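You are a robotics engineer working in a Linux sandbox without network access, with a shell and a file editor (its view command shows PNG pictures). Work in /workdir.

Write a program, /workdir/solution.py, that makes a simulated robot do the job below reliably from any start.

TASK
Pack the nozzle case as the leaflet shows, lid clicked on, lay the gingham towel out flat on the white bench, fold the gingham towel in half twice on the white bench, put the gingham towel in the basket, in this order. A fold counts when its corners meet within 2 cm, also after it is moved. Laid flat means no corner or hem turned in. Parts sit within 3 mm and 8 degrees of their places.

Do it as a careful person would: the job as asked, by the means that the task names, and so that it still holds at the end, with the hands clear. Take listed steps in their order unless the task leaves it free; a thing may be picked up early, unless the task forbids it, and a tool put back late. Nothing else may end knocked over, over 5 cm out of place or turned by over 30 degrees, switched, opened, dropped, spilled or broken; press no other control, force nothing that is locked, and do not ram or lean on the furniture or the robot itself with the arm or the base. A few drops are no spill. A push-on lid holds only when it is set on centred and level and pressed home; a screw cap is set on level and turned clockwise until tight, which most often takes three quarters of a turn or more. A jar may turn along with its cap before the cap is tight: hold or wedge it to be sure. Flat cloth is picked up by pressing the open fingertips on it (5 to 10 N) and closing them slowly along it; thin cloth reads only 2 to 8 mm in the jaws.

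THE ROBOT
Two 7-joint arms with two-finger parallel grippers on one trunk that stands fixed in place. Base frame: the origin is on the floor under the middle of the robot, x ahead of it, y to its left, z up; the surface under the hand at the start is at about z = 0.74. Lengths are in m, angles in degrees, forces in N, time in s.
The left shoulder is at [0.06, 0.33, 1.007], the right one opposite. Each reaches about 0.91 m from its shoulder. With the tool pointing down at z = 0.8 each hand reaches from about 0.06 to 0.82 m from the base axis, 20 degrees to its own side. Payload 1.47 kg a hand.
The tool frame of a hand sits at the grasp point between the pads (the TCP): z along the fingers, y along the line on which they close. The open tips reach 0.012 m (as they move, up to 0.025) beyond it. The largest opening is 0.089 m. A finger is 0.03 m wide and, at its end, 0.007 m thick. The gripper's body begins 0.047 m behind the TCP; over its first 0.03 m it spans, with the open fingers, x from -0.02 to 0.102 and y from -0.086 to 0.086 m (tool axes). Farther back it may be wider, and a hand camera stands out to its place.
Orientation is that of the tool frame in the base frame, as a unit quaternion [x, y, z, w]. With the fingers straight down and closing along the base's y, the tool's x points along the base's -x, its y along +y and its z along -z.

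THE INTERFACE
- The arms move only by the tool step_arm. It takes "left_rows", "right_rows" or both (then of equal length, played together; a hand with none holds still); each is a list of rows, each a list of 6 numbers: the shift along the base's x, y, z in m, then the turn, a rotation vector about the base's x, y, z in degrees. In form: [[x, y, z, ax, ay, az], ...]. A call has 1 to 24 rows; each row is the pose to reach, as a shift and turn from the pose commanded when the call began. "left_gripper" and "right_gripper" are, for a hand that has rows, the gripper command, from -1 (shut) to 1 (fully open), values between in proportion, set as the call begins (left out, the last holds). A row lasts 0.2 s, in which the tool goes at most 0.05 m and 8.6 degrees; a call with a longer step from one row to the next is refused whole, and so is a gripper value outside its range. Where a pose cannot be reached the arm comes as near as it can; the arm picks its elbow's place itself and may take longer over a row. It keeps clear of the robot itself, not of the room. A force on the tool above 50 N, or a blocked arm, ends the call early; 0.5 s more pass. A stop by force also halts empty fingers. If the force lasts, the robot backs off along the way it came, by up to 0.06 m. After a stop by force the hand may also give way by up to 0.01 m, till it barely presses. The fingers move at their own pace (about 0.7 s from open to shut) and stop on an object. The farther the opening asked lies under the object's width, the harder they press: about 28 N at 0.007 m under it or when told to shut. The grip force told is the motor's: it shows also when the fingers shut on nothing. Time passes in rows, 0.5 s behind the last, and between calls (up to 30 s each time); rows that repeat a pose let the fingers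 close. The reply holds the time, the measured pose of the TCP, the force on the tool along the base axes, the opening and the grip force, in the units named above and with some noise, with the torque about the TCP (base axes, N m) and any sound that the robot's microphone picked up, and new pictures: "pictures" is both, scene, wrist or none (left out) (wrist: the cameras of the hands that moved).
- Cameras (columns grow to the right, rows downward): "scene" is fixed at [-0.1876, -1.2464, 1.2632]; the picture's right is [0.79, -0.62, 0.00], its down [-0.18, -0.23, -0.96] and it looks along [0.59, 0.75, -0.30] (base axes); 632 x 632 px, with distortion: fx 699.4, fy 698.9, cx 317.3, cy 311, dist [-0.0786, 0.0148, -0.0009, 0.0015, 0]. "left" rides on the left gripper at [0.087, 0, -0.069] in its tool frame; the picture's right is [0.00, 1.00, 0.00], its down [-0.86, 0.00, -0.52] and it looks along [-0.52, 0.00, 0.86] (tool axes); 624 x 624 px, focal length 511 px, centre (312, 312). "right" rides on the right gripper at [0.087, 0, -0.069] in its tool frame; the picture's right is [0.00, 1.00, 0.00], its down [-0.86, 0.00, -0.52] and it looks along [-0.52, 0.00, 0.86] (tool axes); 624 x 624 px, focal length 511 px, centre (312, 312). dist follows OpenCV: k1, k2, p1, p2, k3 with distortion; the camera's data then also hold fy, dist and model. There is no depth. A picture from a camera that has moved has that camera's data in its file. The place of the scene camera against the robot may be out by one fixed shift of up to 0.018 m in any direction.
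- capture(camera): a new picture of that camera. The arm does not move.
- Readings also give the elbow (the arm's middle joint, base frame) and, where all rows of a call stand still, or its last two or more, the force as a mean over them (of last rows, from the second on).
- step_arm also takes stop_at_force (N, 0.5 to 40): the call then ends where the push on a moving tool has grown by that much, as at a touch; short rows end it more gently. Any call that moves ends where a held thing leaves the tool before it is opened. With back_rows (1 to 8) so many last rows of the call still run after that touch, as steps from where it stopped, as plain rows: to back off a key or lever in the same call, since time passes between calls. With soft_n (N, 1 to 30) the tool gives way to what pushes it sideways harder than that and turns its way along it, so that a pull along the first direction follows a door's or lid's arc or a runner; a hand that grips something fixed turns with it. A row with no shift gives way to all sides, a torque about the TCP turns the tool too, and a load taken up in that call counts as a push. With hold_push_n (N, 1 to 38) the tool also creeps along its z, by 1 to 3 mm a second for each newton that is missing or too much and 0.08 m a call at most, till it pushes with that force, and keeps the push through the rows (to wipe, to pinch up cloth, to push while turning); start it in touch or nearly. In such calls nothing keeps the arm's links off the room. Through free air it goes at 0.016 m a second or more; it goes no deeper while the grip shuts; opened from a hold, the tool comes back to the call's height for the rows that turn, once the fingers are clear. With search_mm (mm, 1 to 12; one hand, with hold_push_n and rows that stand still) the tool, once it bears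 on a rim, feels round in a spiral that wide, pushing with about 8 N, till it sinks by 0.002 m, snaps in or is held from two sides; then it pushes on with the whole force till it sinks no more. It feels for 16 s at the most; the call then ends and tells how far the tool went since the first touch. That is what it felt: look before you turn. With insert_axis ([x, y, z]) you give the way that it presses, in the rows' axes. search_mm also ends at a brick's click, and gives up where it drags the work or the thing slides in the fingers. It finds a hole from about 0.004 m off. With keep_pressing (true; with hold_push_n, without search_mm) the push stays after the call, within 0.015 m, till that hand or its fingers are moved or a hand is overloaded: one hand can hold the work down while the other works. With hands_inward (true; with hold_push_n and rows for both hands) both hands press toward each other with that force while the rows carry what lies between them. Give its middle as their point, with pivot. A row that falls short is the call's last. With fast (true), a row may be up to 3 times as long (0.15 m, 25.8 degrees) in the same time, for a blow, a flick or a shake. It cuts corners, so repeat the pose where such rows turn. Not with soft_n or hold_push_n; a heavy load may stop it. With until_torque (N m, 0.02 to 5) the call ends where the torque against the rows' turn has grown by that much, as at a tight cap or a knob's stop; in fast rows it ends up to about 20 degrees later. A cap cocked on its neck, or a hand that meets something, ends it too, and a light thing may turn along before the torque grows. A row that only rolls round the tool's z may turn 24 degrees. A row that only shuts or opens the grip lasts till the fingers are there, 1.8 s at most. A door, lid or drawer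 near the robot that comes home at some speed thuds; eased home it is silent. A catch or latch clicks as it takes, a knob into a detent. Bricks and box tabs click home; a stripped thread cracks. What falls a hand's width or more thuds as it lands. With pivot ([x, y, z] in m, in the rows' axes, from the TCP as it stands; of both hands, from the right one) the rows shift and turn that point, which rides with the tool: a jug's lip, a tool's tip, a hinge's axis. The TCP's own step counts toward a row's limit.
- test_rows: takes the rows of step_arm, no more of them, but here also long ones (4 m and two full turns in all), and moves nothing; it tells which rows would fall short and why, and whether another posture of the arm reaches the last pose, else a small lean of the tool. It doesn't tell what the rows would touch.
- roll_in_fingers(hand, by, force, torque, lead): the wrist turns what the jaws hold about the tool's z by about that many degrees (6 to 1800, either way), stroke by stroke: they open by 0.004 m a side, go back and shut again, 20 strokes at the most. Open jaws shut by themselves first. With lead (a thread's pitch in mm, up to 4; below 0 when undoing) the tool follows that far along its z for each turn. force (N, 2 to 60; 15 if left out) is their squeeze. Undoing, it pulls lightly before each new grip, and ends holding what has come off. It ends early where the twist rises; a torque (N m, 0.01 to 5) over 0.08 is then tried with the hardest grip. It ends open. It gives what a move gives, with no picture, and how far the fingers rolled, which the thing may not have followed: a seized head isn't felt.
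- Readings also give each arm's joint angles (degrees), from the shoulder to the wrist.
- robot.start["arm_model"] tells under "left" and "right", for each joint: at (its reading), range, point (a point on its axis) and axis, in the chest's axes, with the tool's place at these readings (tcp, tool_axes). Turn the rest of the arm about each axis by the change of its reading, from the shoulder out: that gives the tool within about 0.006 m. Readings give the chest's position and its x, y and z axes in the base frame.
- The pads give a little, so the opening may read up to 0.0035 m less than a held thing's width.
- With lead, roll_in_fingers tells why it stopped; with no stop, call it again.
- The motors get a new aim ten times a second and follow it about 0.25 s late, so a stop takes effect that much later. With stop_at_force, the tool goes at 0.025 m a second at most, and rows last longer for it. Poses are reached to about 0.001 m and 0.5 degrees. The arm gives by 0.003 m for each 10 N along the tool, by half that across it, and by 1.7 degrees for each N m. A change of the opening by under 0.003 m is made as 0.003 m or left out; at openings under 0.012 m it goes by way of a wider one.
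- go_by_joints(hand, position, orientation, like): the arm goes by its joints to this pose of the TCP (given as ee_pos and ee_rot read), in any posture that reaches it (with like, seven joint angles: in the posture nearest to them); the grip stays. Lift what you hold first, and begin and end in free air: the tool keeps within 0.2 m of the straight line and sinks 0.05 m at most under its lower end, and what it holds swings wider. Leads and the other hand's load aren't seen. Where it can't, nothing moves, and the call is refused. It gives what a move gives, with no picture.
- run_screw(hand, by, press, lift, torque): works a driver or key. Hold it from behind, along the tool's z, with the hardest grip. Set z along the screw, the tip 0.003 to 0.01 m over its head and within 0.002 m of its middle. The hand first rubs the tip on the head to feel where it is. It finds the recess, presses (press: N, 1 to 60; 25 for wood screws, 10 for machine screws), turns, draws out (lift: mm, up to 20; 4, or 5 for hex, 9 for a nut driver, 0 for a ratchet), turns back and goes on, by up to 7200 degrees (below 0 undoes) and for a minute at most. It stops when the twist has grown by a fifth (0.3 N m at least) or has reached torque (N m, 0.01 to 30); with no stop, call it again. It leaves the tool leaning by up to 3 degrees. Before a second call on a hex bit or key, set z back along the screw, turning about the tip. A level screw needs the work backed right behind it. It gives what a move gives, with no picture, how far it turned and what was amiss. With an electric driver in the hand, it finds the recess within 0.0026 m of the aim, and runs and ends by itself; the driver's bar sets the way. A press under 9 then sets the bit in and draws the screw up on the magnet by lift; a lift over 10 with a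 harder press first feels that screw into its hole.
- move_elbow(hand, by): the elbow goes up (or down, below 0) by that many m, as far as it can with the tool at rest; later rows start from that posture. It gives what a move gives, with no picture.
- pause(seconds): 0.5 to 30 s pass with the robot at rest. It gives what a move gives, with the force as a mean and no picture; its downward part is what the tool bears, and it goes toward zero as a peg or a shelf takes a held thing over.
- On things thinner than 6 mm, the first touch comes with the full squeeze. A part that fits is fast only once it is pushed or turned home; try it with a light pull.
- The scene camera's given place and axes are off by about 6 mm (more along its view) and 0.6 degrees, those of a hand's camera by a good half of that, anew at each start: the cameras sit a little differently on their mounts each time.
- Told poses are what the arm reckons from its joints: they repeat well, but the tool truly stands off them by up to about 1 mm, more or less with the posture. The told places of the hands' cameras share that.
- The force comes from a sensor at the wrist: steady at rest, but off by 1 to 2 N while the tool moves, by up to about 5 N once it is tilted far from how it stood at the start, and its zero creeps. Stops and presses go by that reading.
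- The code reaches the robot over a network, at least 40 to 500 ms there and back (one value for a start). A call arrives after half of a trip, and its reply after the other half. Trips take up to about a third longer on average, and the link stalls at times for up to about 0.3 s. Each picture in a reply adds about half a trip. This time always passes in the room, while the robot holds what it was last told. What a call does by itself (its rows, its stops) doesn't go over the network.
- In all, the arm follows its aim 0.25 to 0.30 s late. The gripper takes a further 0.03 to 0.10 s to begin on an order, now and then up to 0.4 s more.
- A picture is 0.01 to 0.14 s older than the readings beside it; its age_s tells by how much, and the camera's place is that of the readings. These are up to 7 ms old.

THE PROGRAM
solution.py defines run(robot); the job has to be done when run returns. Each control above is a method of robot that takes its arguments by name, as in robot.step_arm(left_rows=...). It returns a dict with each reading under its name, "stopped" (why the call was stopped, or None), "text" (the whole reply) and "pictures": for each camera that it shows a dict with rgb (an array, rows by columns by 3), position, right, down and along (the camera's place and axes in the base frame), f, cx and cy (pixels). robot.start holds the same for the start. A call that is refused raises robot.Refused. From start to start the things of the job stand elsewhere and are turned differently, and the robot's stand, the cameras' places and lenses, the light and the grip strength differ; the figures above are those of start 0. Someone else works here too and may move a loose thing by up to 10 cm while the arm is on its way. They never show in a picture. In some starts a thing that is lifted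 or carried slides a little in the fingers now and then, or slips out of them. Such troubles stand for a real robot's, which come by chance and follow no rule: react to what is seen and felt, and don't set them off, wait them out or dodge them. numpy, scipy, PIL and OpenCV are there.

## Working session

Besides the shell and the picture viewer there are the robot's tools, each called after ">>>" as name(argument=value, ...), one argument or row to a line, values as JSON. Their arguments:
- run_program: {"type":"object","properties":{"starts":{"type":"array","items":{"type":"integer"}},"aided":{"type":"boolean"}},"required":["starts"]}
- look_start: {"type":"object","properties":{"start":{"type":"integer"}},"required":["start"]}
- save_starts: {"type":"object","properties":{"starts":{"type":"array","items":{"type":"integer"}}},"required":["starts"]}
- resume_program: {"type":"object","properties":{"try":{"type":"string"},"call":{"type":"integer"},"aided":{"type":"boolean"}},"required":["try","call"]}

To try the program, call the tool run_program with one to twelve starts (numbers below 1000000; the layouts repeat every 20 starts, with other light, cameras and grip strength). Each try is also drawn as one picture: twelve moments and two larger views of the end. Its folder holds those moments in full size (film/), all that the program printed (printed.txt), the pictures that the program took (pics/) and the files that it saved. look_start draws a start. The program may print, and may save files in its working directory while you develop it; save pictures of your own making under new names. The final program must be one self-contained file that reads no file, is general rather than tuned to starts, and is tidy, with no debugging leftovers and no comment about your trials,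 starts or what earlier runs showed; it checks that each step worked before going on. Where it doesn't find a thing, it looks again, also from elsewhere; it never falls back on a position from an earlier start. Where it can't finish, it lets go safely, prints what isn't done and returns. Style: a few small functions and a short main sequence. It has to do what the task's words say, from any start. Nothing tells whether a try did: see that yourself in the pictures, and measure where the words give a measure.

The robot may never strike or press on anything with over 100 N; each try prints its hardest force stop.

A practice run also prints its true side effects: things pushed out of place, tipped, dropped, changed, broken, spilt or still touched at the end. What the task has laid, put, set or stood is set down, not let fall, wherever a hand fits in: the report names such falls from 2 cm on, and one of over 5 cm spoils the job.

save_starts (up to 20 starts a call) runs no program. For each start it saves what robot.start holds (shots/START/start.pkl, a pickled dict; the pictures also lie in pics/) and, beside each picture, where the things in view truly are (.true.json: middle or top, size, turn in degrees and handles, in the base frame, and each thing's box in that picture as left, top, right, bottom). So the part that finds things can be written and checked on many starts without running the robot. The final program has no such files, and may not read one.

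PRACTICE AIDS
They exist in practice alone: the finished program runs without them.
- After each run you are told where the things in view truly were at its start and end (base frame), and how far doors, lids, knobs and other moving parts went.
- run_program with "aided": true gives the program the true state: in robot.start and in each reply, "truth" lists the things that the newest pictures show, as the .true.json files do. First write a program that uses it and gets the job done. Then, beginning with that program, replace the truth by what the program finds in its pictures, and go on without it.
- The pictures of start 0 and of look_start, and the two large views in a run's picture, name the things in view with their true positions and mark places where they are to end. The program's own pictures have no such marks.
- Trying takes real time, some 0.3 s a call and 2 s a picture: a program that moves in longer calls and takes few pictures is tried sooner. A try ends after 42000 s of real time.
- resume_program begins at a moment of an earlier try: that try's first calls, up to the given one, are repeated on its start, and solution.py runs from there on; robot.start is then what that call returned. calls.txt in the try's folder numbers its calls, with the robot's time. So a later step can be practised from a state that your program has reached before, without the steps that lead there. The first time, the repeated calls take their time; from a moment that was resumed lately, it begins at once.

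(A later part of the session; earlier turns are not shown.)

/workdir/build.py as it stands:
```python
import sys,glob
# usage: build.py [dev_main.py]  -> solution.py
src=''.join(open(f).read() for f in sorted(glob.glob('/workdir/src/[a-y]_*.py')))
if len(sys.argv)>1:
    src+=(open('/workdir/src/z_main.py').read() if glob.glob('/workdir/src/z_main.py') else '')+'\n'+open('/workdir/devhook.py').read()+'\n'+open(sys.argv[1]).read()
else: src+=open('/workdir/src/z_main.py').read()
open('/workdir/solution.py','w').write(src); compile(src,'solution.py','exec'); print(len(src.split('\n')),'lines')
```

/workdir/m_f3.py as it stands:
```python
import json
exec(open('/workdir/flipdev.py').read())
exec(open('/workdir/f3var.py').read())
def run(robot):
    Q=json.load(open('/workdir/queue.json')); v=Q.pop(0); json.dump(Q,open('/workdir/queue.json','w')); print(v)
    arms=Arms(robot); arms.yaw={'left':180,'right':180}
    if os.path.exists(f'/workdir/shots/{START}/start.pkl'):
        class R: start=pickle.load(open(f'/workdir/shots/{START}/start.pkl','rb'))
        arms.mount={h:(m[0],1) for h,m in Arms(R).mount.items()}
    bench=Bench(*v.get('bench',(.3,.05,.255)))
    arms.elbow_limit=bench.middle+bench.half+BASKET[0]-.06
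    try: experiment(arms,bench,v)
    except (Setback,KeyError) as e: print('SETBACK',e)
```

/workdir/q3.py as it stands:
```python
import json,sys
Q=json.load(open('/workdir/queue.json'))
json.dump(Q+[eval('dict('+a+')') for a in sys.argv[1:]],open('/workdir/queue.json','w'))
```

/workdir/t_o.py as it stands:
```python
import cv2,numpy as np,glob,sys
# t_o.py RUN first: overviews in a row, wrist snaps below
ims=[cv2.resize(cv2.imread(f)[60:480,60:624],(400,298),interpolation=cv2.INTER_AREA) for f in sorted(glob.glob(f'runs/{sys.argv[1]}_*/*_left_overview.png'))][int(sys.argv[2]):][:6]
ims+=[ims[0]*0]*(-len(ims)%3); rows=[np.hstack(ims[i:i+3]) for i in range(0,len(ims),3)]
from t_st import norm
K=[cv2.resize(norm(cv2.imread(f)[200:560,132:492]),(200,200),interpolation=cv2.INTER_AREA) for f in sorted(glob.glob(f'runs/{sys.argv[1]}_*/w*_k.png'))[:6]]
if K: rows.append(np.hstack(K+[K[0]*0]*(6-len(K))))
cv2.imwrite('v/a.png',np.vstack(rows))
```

```bash
cd /workdir && python3 t_o.py 126 0; grep "hold_push_n': 3" runs/126*/log.txt | cut -c1-230
```

```text
    110.3 r[0.3347, -0.0031, 0.766]y271 F[-0.5, -0.2, 2.6] o0.0 e[0.19, -0.28, 1.27]  {'hold_push_n': 3} 
    112.5 r[0.3355, -0.0321, 0.7662]y271 F[-0.6, 2.3, 0.7] o0.0 e[0.17, -0.29, 1.28]  {'hold_push_n': 3, 'stop_at_force': 6} STOP stopped in row 8 (right hand): the force on the tool changed by as much as was asked; the commanded 
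    197.9 r[0.3022, -0.01, 0.7666]y270 F[-0.4, 0.2, 0.0] o0.0 e[0.14, -0.26, 1.29]  {'hold_push_n': 3} 
    199.2 r[0.302, -0.0162, 0.7662]y270 F[-0.6, 0.7, 1.1] o0.0 e[0.14, -0.26, 1.29]  {'hold_push_n': 3, 'stop_at_force': 6} STOP stopped in row 4 (right hand): the force on the tool changed by as much as was asked; the commanded p
    217.4 r[0.5754, 0.031, 0.7665]y271 F[-0.4, 0.3, 1.8] o0.0 e[0.28, -0.23, 1.17]  {'hold_push_n': 3} 
    222.6 r[0.576, -0.0744, 0.7664]y271 F[-0.6, 3.1, 2.9] o0.0 e[0.27, -0.28, 1.21]  {'hold_push_n': 3, 'stop_at_force': 6} 
```

View /workdir/v/a.png

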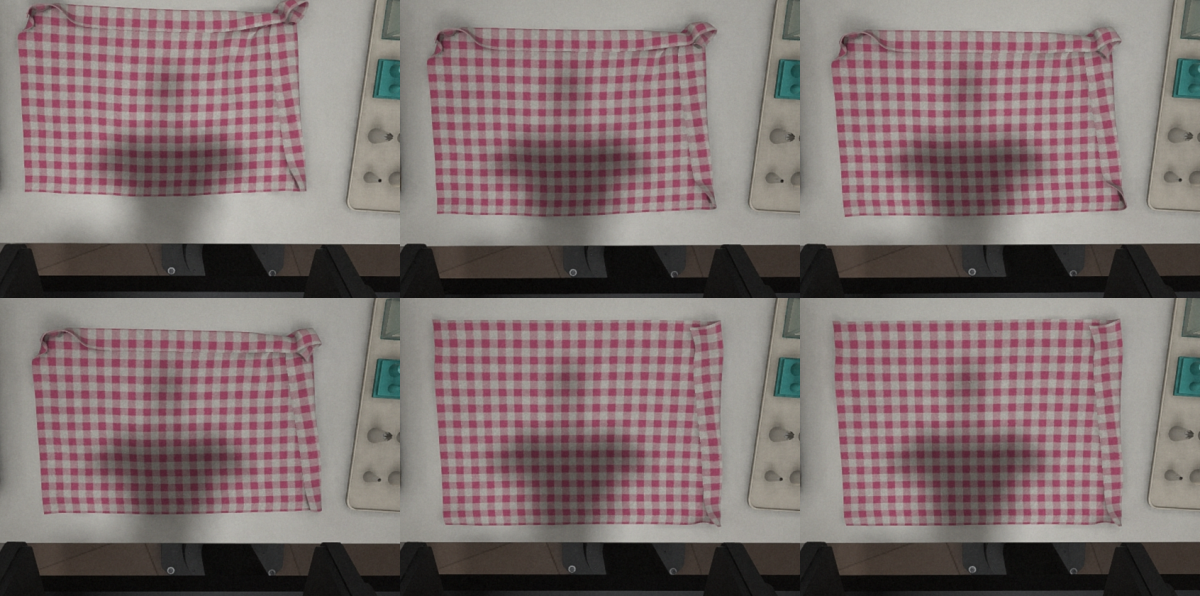

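```bash
cd /workdir && sed -i 's/hold_push_n=3, stop_at_force=6)/hold_push_n=3, stop_at_force=11)/' src/e_towel.py && python3 build.py m_f3.py; echo '[]' > queue.json; python3 q3.py "bench=(0.248,0.171,0.269),smooth=[1],again=1"
```

```text
1321 lines
```

>>> resume_program(
  try="112_start1806",
  call=42,
  aided=true,
)

```text
start 1806: the program ran to its end; ended at 261 s after 88 calls; force stops 0; side effects: none; picture: runs/127_start1806/film.png
truly, at the start (base frame, m): nozzle case middle [0.503, -0.208, 0.76], turned -94.0 degrees; large piping nozzle middle [0.423, -0.138, 0.764], turned -94.0 degrees; large piping nozzle middle [0.355, -0.177, 0.764], turned -94.0 degrees; large piping nozzle middle [0.417, -0.224, 0.764], turned -94.0 degrees; large piping nozzle middle [0.35, -0.263, 0.764], turned -94.0 degrees; small piping nozzle middle [0.358, -0.134, 0.759], turned -94.0 degrees; small piping nozzle middle [0.42, -0.181, 0.759], turned -94.0 degrees; small piping nozzle middle [0.352, -0.22, 0.759], turned -94.0 degrees; small piping nozzle middle [0.415, -0.267, 0.759], turned -94.0 degrees; nozzle case lid middle [0.588, -0.213, 0.769], turned -94.0 degrees; gingham towel middle [0.454, 0.123, 0.762], its own corners [[0.441, 0.147, 0.741], [0.523, 0.0, 0.745], [0.374, 0.018, 0.741], [0.417, 0.293, 0.761]], 21% lying open; white bench top [0.596, 0.145, 0.74], turned -90.0 degrees; basket top [0.476, 0.564, 0.745], turned -90.0 degrees; draining tray middle [0.464, -0.205, 0.744], turned -94.0 degrees
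truly, at the end (base frame, m): nozzle case middle [0.503, -0.208, 0.76], turned -94.0 degrees; large piping nozzle middle [0.423, -0.138, 0.764], turned -94.0 degrees; large piping nozzle middle [0.355, -0.177, 0.764], turned -94.0 degrees; large piping nozzle middle [0.417, -0.224, 0.764], turned -94.0 degrees; large piping nozzle middle [0.35, -0.263, 0.764], turned -94.0 degrees; small piping nozzle middle [0.358, -0.134, 0.759], turned -94.0 degrees; small piping nozzle middle [0.42, -0.181, 0.759], turned -94.0 degrees; small piping nozzle middle [0.352, -0.22, 0.759], turned -94.0 degrees; small piping nozzle middle [0.415, -0.267, 0.759], turned -94.0 degrees; nozzle case lid middle [0.588, -0.213, 0.769], turned -94.0 degrees; gingham towel middle [0.471, 0.179, 0.741], its own corners [[0.335, 0.425, 0.741], [0.294, -0.04, 0.752], [0.605, -0.07, 0.745], [0.646, 0.4, 0.751]], 100% lying open; white bench top [0.596, 0.145, 0.74], turned -90.0 degrees; draining tray middle [0.464, -0.205, 0.744], turned -94.0 degrees; basket middle [0.476, 0.564, 0.762], turned -90.0 degrees; nozzle leaflet middle [0.773, 0.165, 0.873], turned -100.0 degrees
{'bench': [0.248, 0.171, 0.269], 'smooth': [1], 'again': 1}
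open 1 [449. 276. 417. 278.] [396. -53. -38. 379.]
[439. 274. 409. 271.] [ 5.  3. 10. 22.] [344. -95. -64. 345.]
open 1 [447. 317. 421. 305.] [395. -52. -21. 400.]
open -1 [468. 316. 418. 312.] [392. -76. -20. 398.]
[470. 310. 475. 315.] [4. 2. 5. 2.] 1.0050685787058118
```

```bash
cd /workdir && grep "hold_push_n': 3," runs/127*/log.txt | cut -c1-170
```

```text
    115.6 r[0.334, -0.0621, 0.766]y271 F[-0.2, 5.2, 4.7] o0.0 e[0.15, -0.3, 1.29]  {'hold_push_n': 3, 'stop_at_force': 11} 
    199.0 r[0.303, -0.0633, 0.7663]y269 F[-0.3, 3.8, 4.4] o0.0 e[0.14, -0.31, 1.29]  {'hold_push_n': 3, 'stop_at_force': 11} 
    222.6 r[0.5725, 0.0102, 0.7669]y271 F[-0.2, 4.9, 0.3] o0.0 e[0.28, -0.24, 1.19]  {'hold_push_n': 3, 'stop_at_force': 11} STOP stopped in row 13 (right hand): the forc
```

```bash
cd /workdir && wc -l src/*.py && cat src/e_towel.py
```

```text
   91 src/a_head.py
  138 src/b_arms.py
  283 src/c_case.py
  136 src/d_see.py
  577 src/e_towel.py
   28 src/z_main.py
 1253 total
# ---------------------------------------------------------------- handling cloth (a grip: each hand's fingertip pose)

FINGER, CLOTH = 0.0245, BENCH + 0.005
HEAP = 0.6  # a towel that covers less than this share of its area counts as a heap
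SHY = 0.01  # the flat towel lies this far off the middle, away from the basket
GIVE = 0.0015  # a pressing hand gives this far towards the other side
HANDLE = 0.5  # the folded towel is carried by this share of its crease, from the near end
OUTER = {"left": 1, "right": -1}
NEAR, FAR = 1, -1
AHEAD, ASIDE = np.eye(2)
TIP = {"left": (-0.001, -0.013), "right": (0.003, 0.008)}


def by_tips(hand, p, lift=0.0):
    """The pose of the TCP that puts the fingertips at a pose, or that much short of it."""
    tips = p[:3] - rotation(p).apply([0, 0, lift])
    q = leaned(hand, np.r_[tips - rotation(p).apply([0, 0, FINGER]), p[3:]])
    return np.r_[tips - rotation(q).apply([0, 0, FINGER]), q[3:]]


def leaning(grip, lean, way):
    """The grip with the wrists leaned ahead of the fingertips along a way."""
    return {hand: np.r_[p[:4], lean * unit(heading(-way) - p[3])] for hand, p in grip.items()}


def reach(arms, grip, lifts, **options):
    return arms.move({hand: [by_tips(hand, p, lift) for lift in lifts] for hand, p in grip.items()}, **options)


def middle_of(grip):
    return np.mean(list(grip.values()), 0)[:2]


def carry(arms, grip, stops, **options):
    """Moves the hands as one through stops: x, y and z of their middle, and its turn. Returns the new grip."""
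    middle = np.mean(list(grip.values()), 0)[:3]
    way = np.array([np.r_[middle, 0], *stops])
    way = np.vstack([np.linspace(a, b, int(abs(b[3] - a[3]) / 14) + 2)[1:] for a, b in zip(way, way[1:])])
    turns = Rotation.from_euler("z", way[:, 3:], degrees=True)
    paths = {hand: np.c_[way[:, :3] + turns.apply(p[:3] - middle), way[:, 3] + p[3], np.tile(p[4:], (len(way), 1))]
             for hand, p in grip.items()}
    arms.move({hand: [by_tips(hand, p) for p in path] for hand, path in paths.items()}, **options)
    return {hand: path[-1] for hand, path in paths.items()}


def overview(arms, bench):
    """The left hand's view of the whole free space, with the right hand out of its way."""
    arms.move({"left": overhead("left", (bench.front + 0.11, bench.middle), 1.3),
               "right": pose((max(bench.front + 0.12, 0.4), bench.middle - 0.46), 0.92)}, width=WIDE)
    arms.raise_elbow()
    for hand in BOTH:
        arms.unwind(hand)
    return arms.look("left")


def survey(arms, bench):
    """A view of the towel and its shape; the left hand then comes down well ahead of its shoulder."""
    view = overview(arms, bench)
    shape = towel_shape(view)
    if shape is None:
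        shape, view = look_around(arms, (bench.front + 0.2, bench.middle), 0.5, towel_shape, "towel", "left")
    arms.move({"left": pose((max(bench.front + 0.2, 0.44), bench.middle + 0.15), 0.95)})
    return view, shape


def find_bench(arms):
    """Measures the free space; from then on the left elbow stays this side of the basket's far rim."""
    bench = Bench(0.3, 0.05, 0.25)
    for _ in range(4):
        guess, bench = bench, free_bench(overview(arms, bench))
        if bench is None:
            bench = look_around(arms, np.add(guess[:2], [0.2, 0]), 0.5, free_bench, "towel", "left")[0]
        if np.abs(np.subtract(guess, bench)[:2]).max() < 0.03:
            break
    arms.elbow_limit = bench.middle + bench.half + BASKET[0] - 0.06
    return bench


def hover(arms, grip, width, shift_of):
    """Brings the open hands over their spots and corrects these by a close look."""
    reach(arms, grip, [0.08], width=width)
    arms.hold(grip, pictures="wrist")
    for hand, p in grip.items():
        shift = shift_of(hand, arms.view(hand))
        if shift is None:
            raise Setback("the towel is not where it was seen")
        p[:2] += shift


def touch_down(arms, grip, **options):
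    """Lowers the fingertips gently; tells whether they got down without meeting anything."""
    reach(arms, grip, [0.047], **options)
    reach(arms, grip, [0], step=0.005, stop_at_force=4)
    return max(arms.at(hand)[2] - p[2] for hand, p in grip.items()) < FINGER + 0.012


def knead(arms, grip, widths, push=6, rows=1):
    """Keeps the fingertips pressed on the cloth while they go slowly through a series of openings."""
    arms.hold(grip, rows=3, hold_push_n=push)
    for width in widths:
        arms.hold(grip, rows=rows + (width == 0), hold_push_n=push, width=width)


def pinch(arms, grip, widths, push=6):
    """Draws the cloth up between the open fingertips."""
    if not touch_down(arms, grip):
        raise Setback("something is in the way")
    knead(arms, grip, widths, push)


def release(arms, grip, width=0.028):
    """Opens the fingers, draws them back off the cloth and raises the hands upright."""
    arms.hold(grip, width=width)
    back = {hand: by_tips(hand, p, 0.025) for hand, p in grip.items()}
    arms.move({hand: [p, pose(p, p[2] + 0.06, p[3])] for hand, p in back.items()})


def lift_clear(arms):
    arms.hold(BOTH, width=0.04)
    arms.move({hand: pose(p, max(p[2], 0.87), p[3]) for hand, p in zip(BOTH, map(arms.at, BOTH))})


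def put_down(arms, bench):
    """Draws whatever cloth still hangs from the hands down onto the bench and lets go of it."""
    grip = {hand: pose(p, p[2], p[3]) for hand, p in zip(BOTH, map(arms.at, BOTH))
            if 0.0005 < arms.opening(hand) < 0.015 and p[2] > BENCH + 0.06}
    if len(grip) == 1:
        (hand,), (other,) = grip, set(BOTH) - set(grip)
        arms.move({other: pose((max(bench.front + 0.12, 0.4), bench.middle + 0.42 * OUTER[other]), 1.0)}, width=0.04)
        way = [(0.24, 0.0, 1.3), (0.24, -0.17, 1.26), (0.12, 0.16, 0.85), (0.1, 0.19, 0.78)]
        arms.move({hand: [pose((bench.front + x, bench.middle + y * OUTER[hand]), z) for x, y, z in way]}, step=0.04)
    elif grip:
        apart = np.abs(grip["left"] - grip["right"])
        way, length = (-AHEAD, 0.285) if apart[1] > apart[0] else (ASIDE, 0.2)
        lay(arms, grip, length, [bench.front + 0.18, bench.middle] + 0.42 * length * way, way)
    lift_clear(arms)


def stretch(arms, grip):
    """Moves the hands apart till the edge between them is just taut."""
    def pull():
        arms.hold(BOTH, rows=3)
        return (arms.last["right_contact_force"][1] - arms.last["left_contact_force"][1]) / 2

    def spaced(gap):
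        return {hand: np.r_[p[0], middle_of(grip)[1] + OUTER[hand] * gap / 2, p[2:]] for hand, p in grip.items()}
    slack = pull()
    reach(arms, spaced(0.48), [0], step=0.01, stop_at_force=3)
    gap = arms.at("left")[1] - arms.at("right")[1]
    while pull() - slack > 1.2 and gap > 0.2:
        gap -= 0.008
        reach(arms, spaced(gap), [0])
    return spaced(gap)


def lay(arms, grip, length, end, way, drag=0.02, height=0.007, run_up=0.05):
    """Lands the foot of the hanging cloth and draws it out flat along a way, the hands ending at end."""
    grip = carry(arms, grip, [(*end - (length + drag + run_up) * way, BENCH + length + 0.03, 0)], step=0.04, rest=2)
    stops = [(length + drag - 0.02, length - 0.015), (0.04, height + 0.018), (0, height)]
    return carry(arms, grip, [(*end - back * way, BENCH + up, 0) for back, up in stops], step=0.04)


# ---------------------------------------------------------------- spreading and folding the towel

def hem(shape, side):
    """The near or far hem: its corner for each hand, and its turn."""
    left, right = shape.corners[[0, 1] if side == NEAR else [3, 2]]
    return {"left": left, "right": right}, heading(left - right) - 90


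def inside(bench, shape, side, across, along):
    """A grip that closes across the hem, inside both of its corners and clear of what stands beside them."""
    corners, turn = hem(shape, side)
    grip = {}
    for hand, corner in corners.items():
        inset = max(along, OUTER[hand] * (corner[1] - bench.middle) - bench.half + 0.018)
        spot = corner + side * across * unit(turn) - OUTER[hand] * inset * unit(turn + 90)
        grip[hand] = pose(spot, CLOTH, 180 - 90 * OUTER[hand] + turn)
    if grip["left"][1] - grip["right"][1] < 0.23:
        raise Setback("the towel leaves no room for both hands")
    return grip


def flaw(shape, side):
    """How much is turned in along the near or far hem."""
    first = 0 if side == NEAR else 2
    return max(shape.blunt[first:first + 2].max(), (TOWEL[0] - shape.sides[first]) / 3)


def is_flat(shape, tolerance):
    full_size = shape.sides[[1, 3]].min() > TOWEL[1] - tolerance and shape.area > 0.97
    return full_size and max(flaw(shape, NEAR), flaw(shape, FAR)) < tolerance


def spread(arms, bench, shape, side, flip):
    """Hangs the towel from the corners of a hem and lays it down, turned over or not; returns where that hem ends."""
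    corners, turn = hem(shape, side)
    heaped = shape.area < HEAP
    if heaped:
        grip, turn = {hand: pose(corner + TIP[hand], CLOTH) for hand, corner in corners.items()}, 0
        if grip["left"][1] - grip["right"][1] < 0.19:
            raise Setback("the towel leaves no room for both hands")
    else:
        grip = inside(bench, shape, side, 0.01, 0.01)
    hover(arms, grip, 0.04, lambda hand, view: corner_shift(view, corners[hand], turn + OUTER[hand] * (90 + 45 * side)))
    pinch(arms, grip, (0.028, 0.016, 0))
    if min(map(arms.opening, BOTH)) < 0.001:
        raise Setback("missed a corner")
    gap = np.linalg.norm(grip["left"][:2] - grip["right"][:2]) - 0.02
    high = {hand: pose((bench.front + 0.22, bench.middle + OUTER[hand] * gap / 2), 1.075, p[3] - turn, -15 * heaped)
            for hand, p in grip.items()}
    arms.move({hand: [by_tips(hand, grip[hand], 0.05), by_tips(hand, high[hand])] for hand in BOTH})
    grip = stretch(arms, high)
    if min(map(arms.opening, BOTH)) < 0.0008:
        raise Setback("a corner slipped out")
    bunched = (grip["left"][1] - grip["right"][1] < 0.41) * np.sign(arms.opening("right") - arms.opening("left"))
    way = side if flip else -side
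    end = (max(bench.front + 0.325, 0.555) if way > 0 else bench.front + 0.055, bench.middle - SHY + 0.033 * bunched)
    release(arms, lay(arms, grip, 0.285, np.array(end), way * AHEAD))
    return -way


def slide(arms, grip, shifts, step):
    """Presses the shut fingertips on the cloth and slides it along, each hand by its own shift."""
    if not touch_down(arms, grip, width=0):
        raise Setback("something is in the way")
    arms.hold(BOTH, rows=3, hold_push_n=5)
    ends = {hand: arms.at(hand) + np.r_[shift, 0, 0, 0, 0] for hand, shift in zip(BOTH, shifts)}
    arms.move(ends, step=step, hold_push_n=5)
    arms.rise(BOTH, 0.08)


def centre(arms, bench, shape):
    """Slides the towel back if, at its full size, it is too close to what stands around it; returns its shape."""
    far, left = shape.corners.max(0)
    off = np.array([bench.front + 0.345 - far, bench.middle - SHY + TOWEL[0] / 2 - left])
    if off[0] > -0.012 and off[1] < 0.02 and left < bench.middle + bench.half - 0.006:
        return shape
    slide(arms, inside(bench, shape, NEAR, 0.05, shape.sides[0] / 2 - 0.14), (off, off), 0.012)
    return survey(arms, bench)[1]


def square(arms, bench, shape):
    """Pulls the weave along the diagonal that spreading leaves short, till that is the longer; returns the shape."""
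    for _ in range(3):
        longer = np.diff(np.linalg.norm(shape.corners[:2] - shape.corners[2:], axis=1))[0]
        if longer > 0.009:
            break
        grip = {hand: inside(bench, shape, side, 0.03, 0.035)[hand] for hand, side in zip(BOTH, (FAR, NEAR))}
        pull = min(0.011 - 0.5 * longer, 0.016)
        slide(arms, grip, (pull * np.array([0.8, 0.84]), -pull * np.array([0.3, 0.84])), 0.004)
        shape = survey(arms, bench)[1]
        mark(arms, "square", "left", longer, np.diff(np.linalg.norm(shape.corners[:2] - shape.corners[2:], axis=1))[0])
    return shape


def iron(arms, bench, shape, side):
    """Strokes the corners of a hem outwards, just over the cloth, and presses them flat."""
    ends = inside(bench, shape, side, 0.0, 0.009 - np.clip(TOWEL[0] - 0.01 - shape.sides[1 - side], 0, 0.03))
    if touch_down(arms, inside(bench, shape, side, 0.06, 0.05), width=0):
        reach(arms, ends, [-0.001], step=0.015)
        arms.hold(BOTH, rows=4, hold_push_n=8)
    arms.rise(BOTH, 0.075)


def open_side(arms, bench, shape, side):
    """Strokes along a hem to turn back the right side where it lies folded over; the left hand pins the towel."""
    short = min(TOWEL[0] - shape.sides[1 - side], 0.06)
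    start, end = (inside(bench, shape, side, 0.02, along) for along in (short + 0.02, 0.012 - short))
    if touch_down(arms, start, width=0):
        arms.hold(LEFT, rows=4, hold_push_n=10, keep_pressing=True)
        arms.hold(RIGHT, rows=3, hold_push_n=3)
        stroke = {"right": arms.at("right") + end["right"] - start["right"]}
        arms.move(stroke, step=0.005, hold_push_n=3, stop_at_force=11)
    arms.rise(BOTH, 0.08, width=0.012)


def knead_corner(arms, shape, index, inset, widths, z=BENCH + 0.002):
    """Works a corner between two fingertips on its diagonal, the outer one on its very tip."""
    hand, side = ("left", "right", "right", "left")[index], NEAR if index < 2 else FAR
    corner, outward = shape.corners[index], hem(shape, side)[1] + OUTER[hand] * (90 + 45 * side)
    spot = corner - inset * unit(outward) + 0.004 * OUTER[hand] * side * unit(outward + 90)
    grip = {hand: pose(spot, CLOTH, wrap(outward + 90, 180, 180))}
    hover(arms, grip, widths[0], lambda _, view: corner_shift(view, corner, outward, z))
    if touch_down(arms, grip):
        knead(arms, grip, widths[1:], rows=3)
    reach(arms, grip, [0.08])


def smooth(arms, bench, sides):
    """Pulls pleats and flaps out of the corners of these hems and irons them; returns the towel's shape."""
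    shape = survey(arms, bench)[1]
    if shape.area < 0.75:
        return shape
    pleated = [index for side in sides for index in (1 - side, 2 - side) if shape.blunt[index] > 0.012]
    for index in pleated:
        knead_corner(arms, shape, index, 0.034, (0.044, 0.059, 0.074, WIDE))
        shape = survey(arms, bench)[1]
    for side in sides:
        before = 0
        while before + 0.008 < shape.sides[1 - side] < TOWEL[0] - 0.019:
            before = shape.sides[1 - side]
            open_side(arms, bench, centre(arms, bench, shape), side)
            shape = survey(arms, bench)[1]
    for side in sides:
        iron(arms, bench, shape, side)
    return survey(arms, bench)[1]


def flatten(arms, bench):
    """Spreads and smooths the towel till it lies flat; a hem that stays tucked under is turned to the top."""
    shape, held, flip = survey(arms, bench)[1], FAR, True
    for tolerance in np.linspace(0.013, 0.023, 7):
        try:
            heaped, tucked = shape.area < HEAP, flaw(shape, -held) > max(0.02, flaw(shape, held))
            flip = heaped or not flip and (tucked or tolerance > 0.019)
            side = NEAR if heaped else held if flip else -held
            held = spread(arms, bench, centre(arms, bench, shape) if side == FAR else shape, side, flip)
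            shape = smooth(arms, bench, [-held] if flip else [held, -held])
            if not flip and shape.blunt.max() > 0.012:
                shape = smooth(arms, bench, [NEAR if shape.blunt.argmax() < 2 else FAR])
            if not flip and is_flat(shape, tolerance):
                # Spreading leaves the far left corner curled up; arching it the other way takes that out.
                shape = square(arms, bench, centre(arms, bench, shape))
                return knead_corner(arms, shape, 3, 0.024, (0.044, 0.034, 0.024, 0.044), BENCH + 0.012)
        except Setback:
            put_down(arms, bench)
            shape = survey(arms, bench)[1]
    raise Setback("the towel does not lie flat")


def beside(grip):
    """The grip with each hand upright and well out to its own side."""
    return {hand: pose(p[:2] + 0.11 * OUTER[hand] * ASIDE, p[2], p[3]) for hand, p in grip.items()}


def over_middle(arms, view, shape):
    """Brings the left hand over the near end of the towel's middle line and the right one over its far end."""
    near, far = middle_line(shape)
    turn = heading(far - near)
    grip = {"left": pose(near + 0.024 * unit(turn), CLOTH, 180 + turn),
            "right": pose(far - 0.024 * unit(turn), CLOTH, 360 + turn)}
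    grip["right"][4:] = leaned("right", grip["right"] + [0, 0, FINGER, 0, 0, 0], out=turn)[4:]
    reach(arms, beside(grip), [0.13], width=0.043)
    hover(arms, grip, 0.043, lambda hand, close: weave_shift(close, view, grip[hand][:2]))
    return {hand: p + [0, OUTER[hand] * GIVE, 0, 0, 0, 0] for hand, p in grip.items()}, turn


def check_hold(arms, grip, least):
    """Lifts the pinched cloth a little; if a hand holds less than its least thickness, both smooth it down again."""
    reach(arms, grip, [0.02], step=0.02)
    if any(arms.opening(hand) < thickness for hand, thickness in zip(BOTH, least)):
        reach(arms, grip, [0], step=0.01)
        knead(arms, grip, np.arange(0.014, 0.07, 0.012), 8)
        reach(arms, grip, [0.07])
        reach(arms, beside(grip), [0.12])
        raise Setback("missed a layer of the towel")


def fold_once(arms, bench, view, shape):
    """Lifts the towel across its middle so that it hangs double, turns it a quarter and lays it down, crease near."""
    (grip, turn), length = over_middle(arms, view, shape), TOWEL[0] / 2 - 0.02
    pinch(arms, grip, (0.031, 0.018, 0), 8)
    check_hold(arms, grip, (0.001, 0.001))
    room, top = bench.half - TOWEL[1] / 2 - 0.02, BENCH + length + 0.035
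    end = np.clip([0.36, 0.04], [bench.front + 0.07, bench.middle - room], [bench.front + 0.1, bench.middle - 0.015])
    stops = [(*middle_of(grip), top, -20 - turn), (bench.front + 0.22, end[1], top, -90 - turn)]
    grip = carry(arms, grip, stops, step=0.035)
    release(arms, lay(arms, leaning(grip, 55, -end), length, end, -AHEAD, height=0.015, run_up=0.03), 0.02)


P = dict(sq=0.009, th=35, e=0.032, deep=0.0, cs=30, cw=0, cp=25, cl=30, inX=0.012, inY=0.024, cd=0.025, thr=-0.12, xp=10, xr=0, rg=15)


def take_corners(arms, corner, turn, depth):
    """Scoops up both layers of a raised edge just short of its far corner; returns where that corner is."""
    spot = corner - P["e"] * unit(turn) - depth * unit(turn + 90)
    grip = leaning({"left": pose(spot, BENCH, 180 + turn)}, 30, unit(turn + 90))
    hover(arms, grip, 0.05, lambda _, view: corner_shift(view, corner, turn + 25, BENCH + 0.005))
    for width in (0.05, 0.03, 0.015, 0):
        grip["left"][2] = BENCH + max(width / 4 + 0.0055, 0.008)
        if width == 0.05:
            touch_down(arms, grip)
        else:
            reach(arms, grip, [0], width=width, rest=1)
    return corner + grip["left"][:2] - spot


def pinch_near_end(arms, shape, along, across, yaw, push, lean):
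    """The right hand pinches the near end of the towel's left side, with the left hand out of its way."""
    near, far = shape.corners[[0, 3]]
    turn = heading(far - near)
    grip = {"right": pose(near + along * unit(turn) + across * unit(turn - 90), CLOTH, yaw + turn)}
    arms.move({"left": pose(far + 0.08 * ASIDE, 0.95), "right": pose(near - 0.12 * ASIDE, 0.92, yaw + turn)})
    hover(arms, grip, 0.04, lambda _, view: corner_shift(view, near, turn + 135, BENCH + 0.008))
    pinch(arms, leaning(grip, lean, unit(turn + 90)), (0.028, 0.016, 0), push)
    return grip


def raise_side(arms, shape, grip, slope, swing):
    """Raises the pinched end of the left side and swings it to the right, both about the far end."""
    near, far = shape.corners[[0, 3]]
    turn, (back, up) = heading(far - near), (shape.sides[3] - 0.014) * unit(slope)
    raised = pose(far - back * unit(turn + swing), BENCH + up - 0.005, grip["right"][3] + swing)
    reach(arms, leaning({"right": raised}, 20, unit(turn - 110)), [0], step=0.03)
    return raised


def give_up(arms, grip, why):
    """The right hand lays the pinched end back where it took it, and both hands withdraw."""
    arms.move({"left": pose(arms.at("left")[:2] + 0.04 * ASIDE, 0.95)}, width=0.05)
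    reach(arms, grip, [0.01], step=0.025)
    release(arms, grip)
    raise Setback(why)


def take_side(arms, shape):
    """Takes the left side of the once folded towel at both ends; returns where its far corner is."""
    far, turn = shape.corners[3], heading(shape.corners[3] - shape.corners[0])
    grip, corner = pinch_near_end(arms, shape, 0.008, 0.013, 360, P["xp"], P["xr"]), far + 0.014 * unit(turn + 140)
    if arms.opening("right") > 0.003:
        raise_side(arms, shape, grip, P["th"], 20)
        with suppress(Setback):
            for depth in (P["deep"], P["deep"] + 0.004):
                corner = take_corners(arms, corner, turn + 20, depth)
                if arms.opening("left") > 0.002:
                    return corner
                arms.hold(LEFT, width=0.04)
    else:
        knead(arms, grip, (0.016, 0.028, 0.04), 8)
    give_up(arms, grip, "missed a layer of the towel")


def along_side(near, far, inward, up, leans, pitch):
    """The grip on both ends of a side, so far to its left and so high, the wrists leaned to the right and back."""
    turn = heading(far - near)
    ends = far - 0.026 * unit(turn), near + 0.015 * unit(turn)
    return {hand: np.r_[end + inward * unit(turn + 90), BENCH + up, turn + yaw, way * pitch, way * lean]
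            for hand, end, yaw, way, lean in zip(BOTH, ends, (180, 360), (-1, 1), leans)}


def fold_again(arms, bench, view, shape):
    """Turns the left half of the folded towel over like a page and sets its corners on the right ones."""
    far = np.array([max(take_side(arms, shape)[0], 0.545), min(bench.middle, 0.02)])
    near, turn = far + shape.corners[0] - shape.corners[3], heading(shape.corners[3] - shape.corners[0])
    for stop in [(0.22, 0.13, (-15, 25), 0), (0.12, 0.105, (0, 20), 10), (0.065, 0.07, (5, 15), 10)]:
        reach(arms, along_side(near, far, *stop), [0], step=0.025)
    arms.hold(BOTH, pictures="wrist")
    near, far = near - 0.015 * (AHEAD - ASIDE), far - 0.015 * AHEAD
    near_shift = corner_shift(arms.view("right"), near, turn - 135, BENCH + 0.008, 0.06)
    far_shift = corner_shift(arms.view("left"), far, turn - 45, BENCH + 0.004, 0.06)
    if near_shift is None or far_shift is None:
        raise Setback("the towel is not where it was seen")
    far = far + far_shift
    near = far + shape.sides[3] * unit(heading(near + near_shift - far))
    reach(arms, along_side(near, far, 0.045, 0.04, (45, 30), 20), [0], step=0.015)
    grip = draw_even(arms, along_side(near, far, P["inX"], 0.017, (45, 30), 20), view, shape)
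    release(arms, {hand: p + [0, 0, 0.004, 0, 0, 0] for hand, p in grip.items()}, 0.018)
    reach(arms, beside(along_side(near, far, 0, 0.13, (0, 0), 0)), [0])


def draw_even(arms, grip, view, shape):
    """Draws the far corners out bit by bit till the stripe that marks the towel's middle has rolled up the crease."""
    near, far = middle_line(shape)
    stripe = red_stripe(view, 0.85 * near + 0.15 * far, heading(far - near), BENCH + 0.008, 0.024)
    turn = grip["left"][3] - 180
    grip["left"][:2] += (P["inY"] - P["inX"]) * unit(turn + 90)
    for _ in range(8):
        reach(arms, grip, [0], step=0.015, pictures="wrist")
        seen = stripe_at_crest(arms.view("left"), grip["left"][:2], turn)
        ahead = None if seen is None else wrap(seen + stripe - 0.26, period=1)
        mark(arms, "pull", "left", stripe, ahead)
        if ahead is None or ahead > P["thr"]:
            break
        grip["left"][:2] -= 0.004 * unit(turn + 90)
    return grip


def folds_in(shape):
    """How often the towel is folded, going by its sides; None if it is neither flat nor neatly folded."""
    for folds, size in enumerate([TOWEL, TOWEL[::-1] / [1, 2], TOWEL[::-1] / 2]):
        if np.abs(shape.sides - np.tile(size, 2)).max() < 0.03:
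            return folds


def fold_twice(arms, bench):
    for _ in range(7):
        view, shape = survey(arms, bench)
        folds = folds_in(shape)
        if folds == 2:
            return
        if folds is None:
            flatten(arms, bench)
            continue
        try:
            (fold_once, fold_again)[folds](arms, bench, view, shape)
        except Setback:
            put_down(arms, bench)
    raise Setback("the folds do not come out right")


def squeeze_crease(arms, edge, yaw):
    """Takes the raised crease by its faces; where it jams flat across the jaws, again at another slant."""
    for lean in (P["cl"], P["cl"] + P["rg"], P["cl"] - P["rg"]):
        grip = {"left": np.r_[edge, yaw, P["cp"], lean]}
        if lean == P["cl"]:
            reach(arms, grip, [0.08], width=0.06)
            reach(arms, grip, [0.02])
        else:
            arms.hold(LEFT, width=0.035)
        reach(arms, grip, [-P["cd"]], step=0.008, stop_at_force=4)
        for width in (0.035, 0.02, 0):
            arms.hold(LEFT, width=width)
        mark(arms, "crease")
        if arms.opening("left") < 0.007:
            break
    return arms.opening("left") > 0.002


def hand_over(arms, edge, raised, turn):
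    """Both hands bring the crease down level, and the right one lets go of it; returns the left one's grip."""
    span = np.linalg.norm(raised[:3] - edge) - 0.005
    grip = {"left": pose(edge, BENCH + 0.03, 180 + turn)}
    level = leaning({"right": pose(edge[:2] - span * unit(turn - 8), BENCH + 0.04, raised[3])}, 20, unit(turn - 170))
    reach(arms, {**leaning(grip, 25, ASIDE), **level}, [0], step=0.02)
    arms.hold(RIGHT, width=0.028)
    back = by_tips("right", level["right"], 0.03)
    arms.move({"right": [back, back + [0, -0.08, 0.02, 0, 0, 0], pose(back[:2] + [0.03, -0.2], 0.88, 270)]})
    mark(arms, "handed")
    return grip


def take_crease(arms, shape):
    """The right hand raises the closed corner, so that the left one can take the crease; returns its grip."""
    far, turn = shape.corners[3], heading(shape.corners[3] - shape.corners[0])
    corner = pinch_near_end(arms, shape, 0.008, 0.008, 405, 6, 0)
    mark(arms, "tip", "right")
    if arms.opening("right") < 0.002:
        give_up(arms, corner, "missed the corner")
    raised = raise_side(arms, shape, corner, P["cs"], 0)
    edge = HANDLE * np.r_[far, BENCH] + (1 - HANDLE) * raised[:3]
    if not squeeze_crease(arms, edge, 180 + turn):
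        give_up(arms, corner, "missed the crease")
    return hand_over(arms, edge, raised, turn)


def mark(arms, tag, hand="left", *a):
    pass


def to_basket(arms, grip, basket):
    """Draws the folded towel by its crease low over the basket's rim and lays it on the bottom."""
    way, turn = unit(basket[2] + 90), basket[2] + 180 - grip["left"][3]
    middle = basket[:2] + (HANDLE - 0.5) * TOWEL[0] / 2 * unit(basket[2])
    stops = [(*middle_of(grip), BENCH + 0.02, 0), (*middle - 0.23 * way, BENCH + 0.03, turn)]
    grip = carry(arms, leaning(grip, 0, way), stops, step=0.025)
    stops = [(-0.15, 0.1), (-0.04, 0.1), (0.028, 0.035), (0.038, 0.015)]
    release(arms, carry(arms, grip, [(*middle + along * way, BENCH + up, 0) for along, up in stops], step=0.02))


def stow(arms, bench):
    """Brings the folded towel into the basket and looks whether it lies within the rim."""
    for _ in range(4):
        arms.hold(LEFT, width=WIDE)
        basket, view = look_around(arms, (bench.front + 0.17, bench.middle + 0.39), 0.52, find_basket, "basket", "left")
        if lies_in(towel_shape(view, BENCH + 0.012), basket):
            return
        shape = survey(arms, bench)[1]
        if folds_in(shape) != 2:
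            raise Setback("the towel does not lie folded on the bench or in the basket")
        try:
            to_basket(arms, take_crease(arms, shape), basket)
        except Setback:
            lift_clear(arms)
    raise Setback("the towel does not come along")
```

```bash
cd /workdir && cat src/z_main.py && cat build.py && cat sum4.py && cat m_p4.py && cat m_log.py
```

```text
# ---------------------------------------------------------------- the job

def attempt(step, recover, arms, *args, tries=3):
    """Runs a step; after a setback the hands let go safely and the step begins anew with a look."""
    for left in reversed(range(tries)):
        try:
            return step(arms, *args)
        except (Setback, arms.robot.Refused):
            recover(arms)
            if not left:
                raise


def run(robot):
    arms = Arms(robot)
    to_do = ["pack the nozzles", "click the lid on", "lay the towel flat", "fold it twice", "put it in the basket"]
    try:
        case = attempt(pack_nozzles, stand_down, arms)
        to_do.pop(0)
        attempt(close_lid, stand_down, arms, case)
        to_do.pop(0)
        bench = attempt(find_bench, lift_clear, arms)
        for step in (flatten, fold_twice, stow):
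            attempt(step, lift_clear, arms, bench, tries=2)
            to_do.pop(0)
        print("The case is packed and shut, and the towel lies folded in the basket.")
    except (Setback, robot.Refused) as trouble:
        print(f"Stopped: {trouble}. Not done: {', '.join(to_do)}.")
import sys,glob
# usage: build.py [dev_main.py]  -> solution.py
src=''.join(open(f).read() for f in sorted(glob.glob('/workdir/src/[a-y]_*.py')))
if len(sys.argv)>1:
    src+=(open('/workdir/src/z_main.py').read() if glob.glob('/workdir/src/z_main.py') else '')+'\n'+open('/workdir/devhook.py').read()+'\n'+open(sys.argv[1]).read()
else: src+=open('/workdir/src/z_main.py').read()
open('/workdir/solution.py','w').write(src); compile(src,'solution.py','exec'); print(len(src.split('\n')),'lines')
import sys,glob,re
# sum4.py RUN [starts]: one compact story per try
for d in sorted(glob.glob(f'runs/{sys.argv[1]}_*')):
    if len(sys.argv)>2 and d[-2:] not in sys.argv[2:]: continue
    out=[]
    for l in open(d+'/log.txt'):
        l=l.strip(); w=l.split()
        if l.startswith('STATE') and (w[1].startswith(('spread','start')) or w[1] in('flat',) or 'miss' in w[1]): out.append(w[1].replace('spread','')+':'+w[-1][1:4 if w[-1][0]=='0' else 3] if w[-1][0]=='0' else w[1].replace('spread','')+':1')
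        elif l.startswith('TELL'):
            if w[1]=='once': out.append('\n   once y%s x%s z%s'%(','.join(w[4:8]),','.join(w[9:13]),','.join(w[14:18])))
            elif w[1] in('laid','basket'): out.append('%s %s y%s x%s z%s'%(w[1].upper(),w[2],','.join(w[4:8]),','.join(w[9:13]),','.join(w[14:18])))
            elif w[1]=='shut': out.append('Y'+w[-2]+' X'+w[-1])
            elif w[1]=='crease': out.append('cr'+w[-2]+'/'+w[-1])
            elif w[1]=='pull': out.append('pull['+' '.join(x.split('@')[0].replace('0.','.')+'@%d'%eval(x.split('@')[1].replace('/','-')) for x in w[3:])+']')
            elif w[1]=='square': out.append('sq'+w[2])
            elif w[1]=='end': out.append('end'+w[-1])
        elif l.startswith(('SETBACK','TIMEOUT')): out.append('!'+re.sub(r"Setback|[()']|SETBACK ",'',l)[:48])
        elif l.startswith('STEP') and w[1] in('put_down',): out.append('[pd]')
    print(d[-4:],*out)
exec(open('/workdir/m_cl.py').read())
exec(open('/workdir/flipdev.py').read())
OUT[0]=lambda *a: log('TELL',*a)
_stow=stow
def stow(arms,bench):
    _stow(arms,bench); tell(arms,'basket')
LIMIT=640
trace('free_bench','find_basket','weave_shift','corner_shift','touch_down')
TAG=['start']; STAGE=['']
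_survey=survey
def survey(arms,bench):
    view,s=_survey(arms,bench)
    log('STATE',TAG[0],np.round(s.sides*1000).astype(int).tolist(),np.round(s.blunt*1000).astype(int).tolist(),'%.3f'%s.area); return view,s
def after(name,tag=None,state=None):
    f=globals()[name]
    def g(arms,*a,**k):
        if state: TAG[0]=state(*a)
        try: r=f(arms,*a,**k)
        except Setback as e: log('MISS',name,e); TAG[0]+='miss'; raise
        if name=='stretch': log('GAP %.0f'%((r['left'][1]-r['right'][1])*1000))
        if tag and STAGE[0]: scene(arms,tag+STAGE[0])
        return r
    globals()[name]=g
after('pinch','pinched'); after('lay','laid'); after('stretch'); after('take_crease','pinched')
after('spread',state=lambda b,s,side,flip:f'spread{"nf"[int(flip)]}{side}'); after('iron',state=lambda *a:'wiped'); after('knead_corner',state=lambda s,i,inset,*a:'flat' if inset<.03 else 'tease%d'%i)
after('fold_once',state=lambda *a:'fold1'); after('fold_again',state=lambda *a:'fold2'); after('centre'); after('square',state=lambda *a:'squared')
_carry=carry
def carry(arms,grip,stops,**o):
    r=_carry(arms,grip,stops,**o)
    if STAGE[0] and (o.get('rest') or STAGE[0]=='3'): scene(arms,'hang'+STAGE[0])
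    return r

def stage(name,tag):
    f=globals()[name]
    def g(arms,*a,**k):
        STAGE[0]=tag; log('STEP',name,arms.last['time_s'])
        try: return f(arms,*a,**k)
        except Exception as e: log('SETBACK',name,repr(e)[:150]); raise
    globals()[name]=g
for n,t in (('pack_nozzles',''),('close_lid',''),('flatten',''),('fold_once','1'),('fold_again','2'),('stow','3'),('stand_down',''),('put_down','')): stage(n,t)
trace('find_box','pick_nozzle','held_foot','set_nozzle','empty_pegs','pick_lid','press_lid','align_lid')
_to_basket=to_basket
def to_basket(arms,*a):
    log('   w0.000 hold_push  o%.1f'%(arms.opening('left')*1000)); log('SCENE x_pinched3'); _to_basket(arms,*a)
_lies_in=lies_in
def lies_in(s,b):
    r=_lies_in(s,b)
    if r: log('STATE basket',np.round(s.sides*1000).astype(int).tolist())
    return r
```

```bash
cd /workdir && python3 sum4.py 112 | cut -c1-420; grep -h "square" runs/097_*/log.txt runs/112_*/log.txt runs/10[3-9]_*/log.txt | grep TELL | head -40
```

```text
1800 start:.21 f1:.93 n1:.99 sq-4>27(21) flat:.96 
   once y153,161,-155,-159 x6,3,-3,-5 z3,4,4,13 Y2.9 X7.2 pull[.36@25] LAID 9/13 y0,4,0,-3 x0,3,0,-2 z14,16,4,14 cr3.5/3.2 end4.1 BASKET 9/10 y-4,4,2,-4 x-2,3,0,-2 z15,16,9,13
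1805 start:.21 f1:.96 n1:1 sq-2>27(18) flat:.97 
   once y155,161,-157,-158 x5,2,-5,-1 z4,4,1,8 Y3.5 X6.7 pull[.36@25] LAID 11/13 y-2,4,2,-3 x2,6,-6,-2 z6,7,1,4 cr3.5/3.5 end4.1 BASKET 12/13 y-4,6,0,-4 x2,5,-4,-2 z9,11,6,8
1806 start:.21 f1:.80 n1:.89 n-1:.91 n1:.91 f1:.81 n1:.92 f1:.99 !flatten the towel does not lie flat n1:.98 !TIMEOUT
1808 start:.21 f1:.83 n1:.98 sq3>16(9) flat:.99 
   once y156,159,-156,-159 x3,1,-3,0 z4,4,4,11 Y2.7 X5.9 pull[.33@22] LAID 10/10 y-5,-3,5,2 x-2,2,0,2 z4,6,3,5 cr3.1/3.5 end3.5 BASKET 27/28 y-14,-7,13,8 x-3,0,2,0 z6,8,8,8
1809 start:.21 f1:.83 n1:.94 sq-4>26(20) flat:.96 
   once y154,160,-156,-158 x5,2,-4,-3 z3,2,2,6 Y3.7 X6.4 pull[-.07@27] LAID 10/20 y2,5,-2,-5 x-1,2,-1,0 z18,19,1,9 cr3.7/2.3 end3.9 BASKET 8/9 y-3,4,2,-3 x0,2,-2,0 z12,13,6,10
1811 start:.21 f1:.86 n1:.99 sq-1>16(3) flat:.97 
   once y156,156,-155,-157 x2,-2,-1,1 z8,1,7,12 Y3.6 X6.8 pull[.06@22] LAID 17/22 y-4,11,-3,-5 x-1,-3,1,2 z12,21,5,11 cr11.2/2.9 cr3.6/2.9 end3.6 BASKET 21/25 y-5,14,-4,-5 x1,-6,3,3 z17,25,10,16
1812 start:.21 f1:.88 n1:.90 n-1:.93 n1:.93 f1:.93 n1:.91 !TIMEOUT
1813 start:.21 f1:.86 [pd] n1missmiss:.90 [pd] n1missmiss:.90 n1:.90 f1:.82 n1:.90 [pd] wipedmiss:.91 f1:.77 !flatten the towel does not lie flat n1:.82 [pd] wipedmiss:.82 !TIMEOUT
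1814 start:.21 f1:.89 n1:.99 sq4>9(6) flat:.99 
   once y156,158,-156,-158 x2,3,-5,1 z6,1,4,8 Y2.7 X6.6 pull[-.08@25] LAID 10/22 y-3,7,-1,-3 x-1,0,-3,3 z12,23,3,11 cr3.9/2.0 end3.9 BASKET 11/17 y-4,7,0,-2 x-1,-2,1,1 z15,24,9,15
1816 start:.21 f1:.98 n1:1 n-1:.99 sq-9>18(20) flat:.96 
   once y154,161,-155,-161 x6,1,-3,-3 z7,9,3,6 Y4.2 X6.8 pull[.43@27] LAID 7/8 y2,1,0,-4 x2,0,-2,-2 z7,9,1,6 cr3.0/4.2 fold2miss:.16 !stow the towel does not lie folded on the bench  fold2miss:.16 !stow the towel does not lie folded on the bench 
1817 start:.21 f1:.95 n1:1 sq-2>18(11) flat:.98 
   once y154,158,-153,-158 x4,-1,-2,0 z12,12,5,9 Y2.7 X5.9 pull[.15@24] LAID 5/6 y-2,2,2,-2 x-1,0,-1,2 z10,10,6,9 cr3.5/1.9 end3.5 BASKET 7/7 y-4,3,2,-2 x0,-2,0,2 z13,14,10,13
1818 start:.21 f1:.85 n1:1 sq-2>22(16) flat:.97 
   once y155,159,-157,-157 x5,3,-6,-3 z3,3,4,11 Y2.7 X7.1 pull[.07@29] LAID 12/15 y-2,7,-3,-3 x0,3,-3,0 z11,14,4,8 cr4.0/2.1 end4.0 BASKET 9/9 y-3,6,-1,-1 x0,2,-2,0 z14,15,10,12
TELL square -4>27(21)
TELL square -2>27(18)
TELL square 3>16(9)
TELL square -4>26(20)
TELL square -1>16(3)
TELL square 4>9(6)
TELL square -9>18(20)
TELL square -2>18(11)
TELL square -2>22(16)
```

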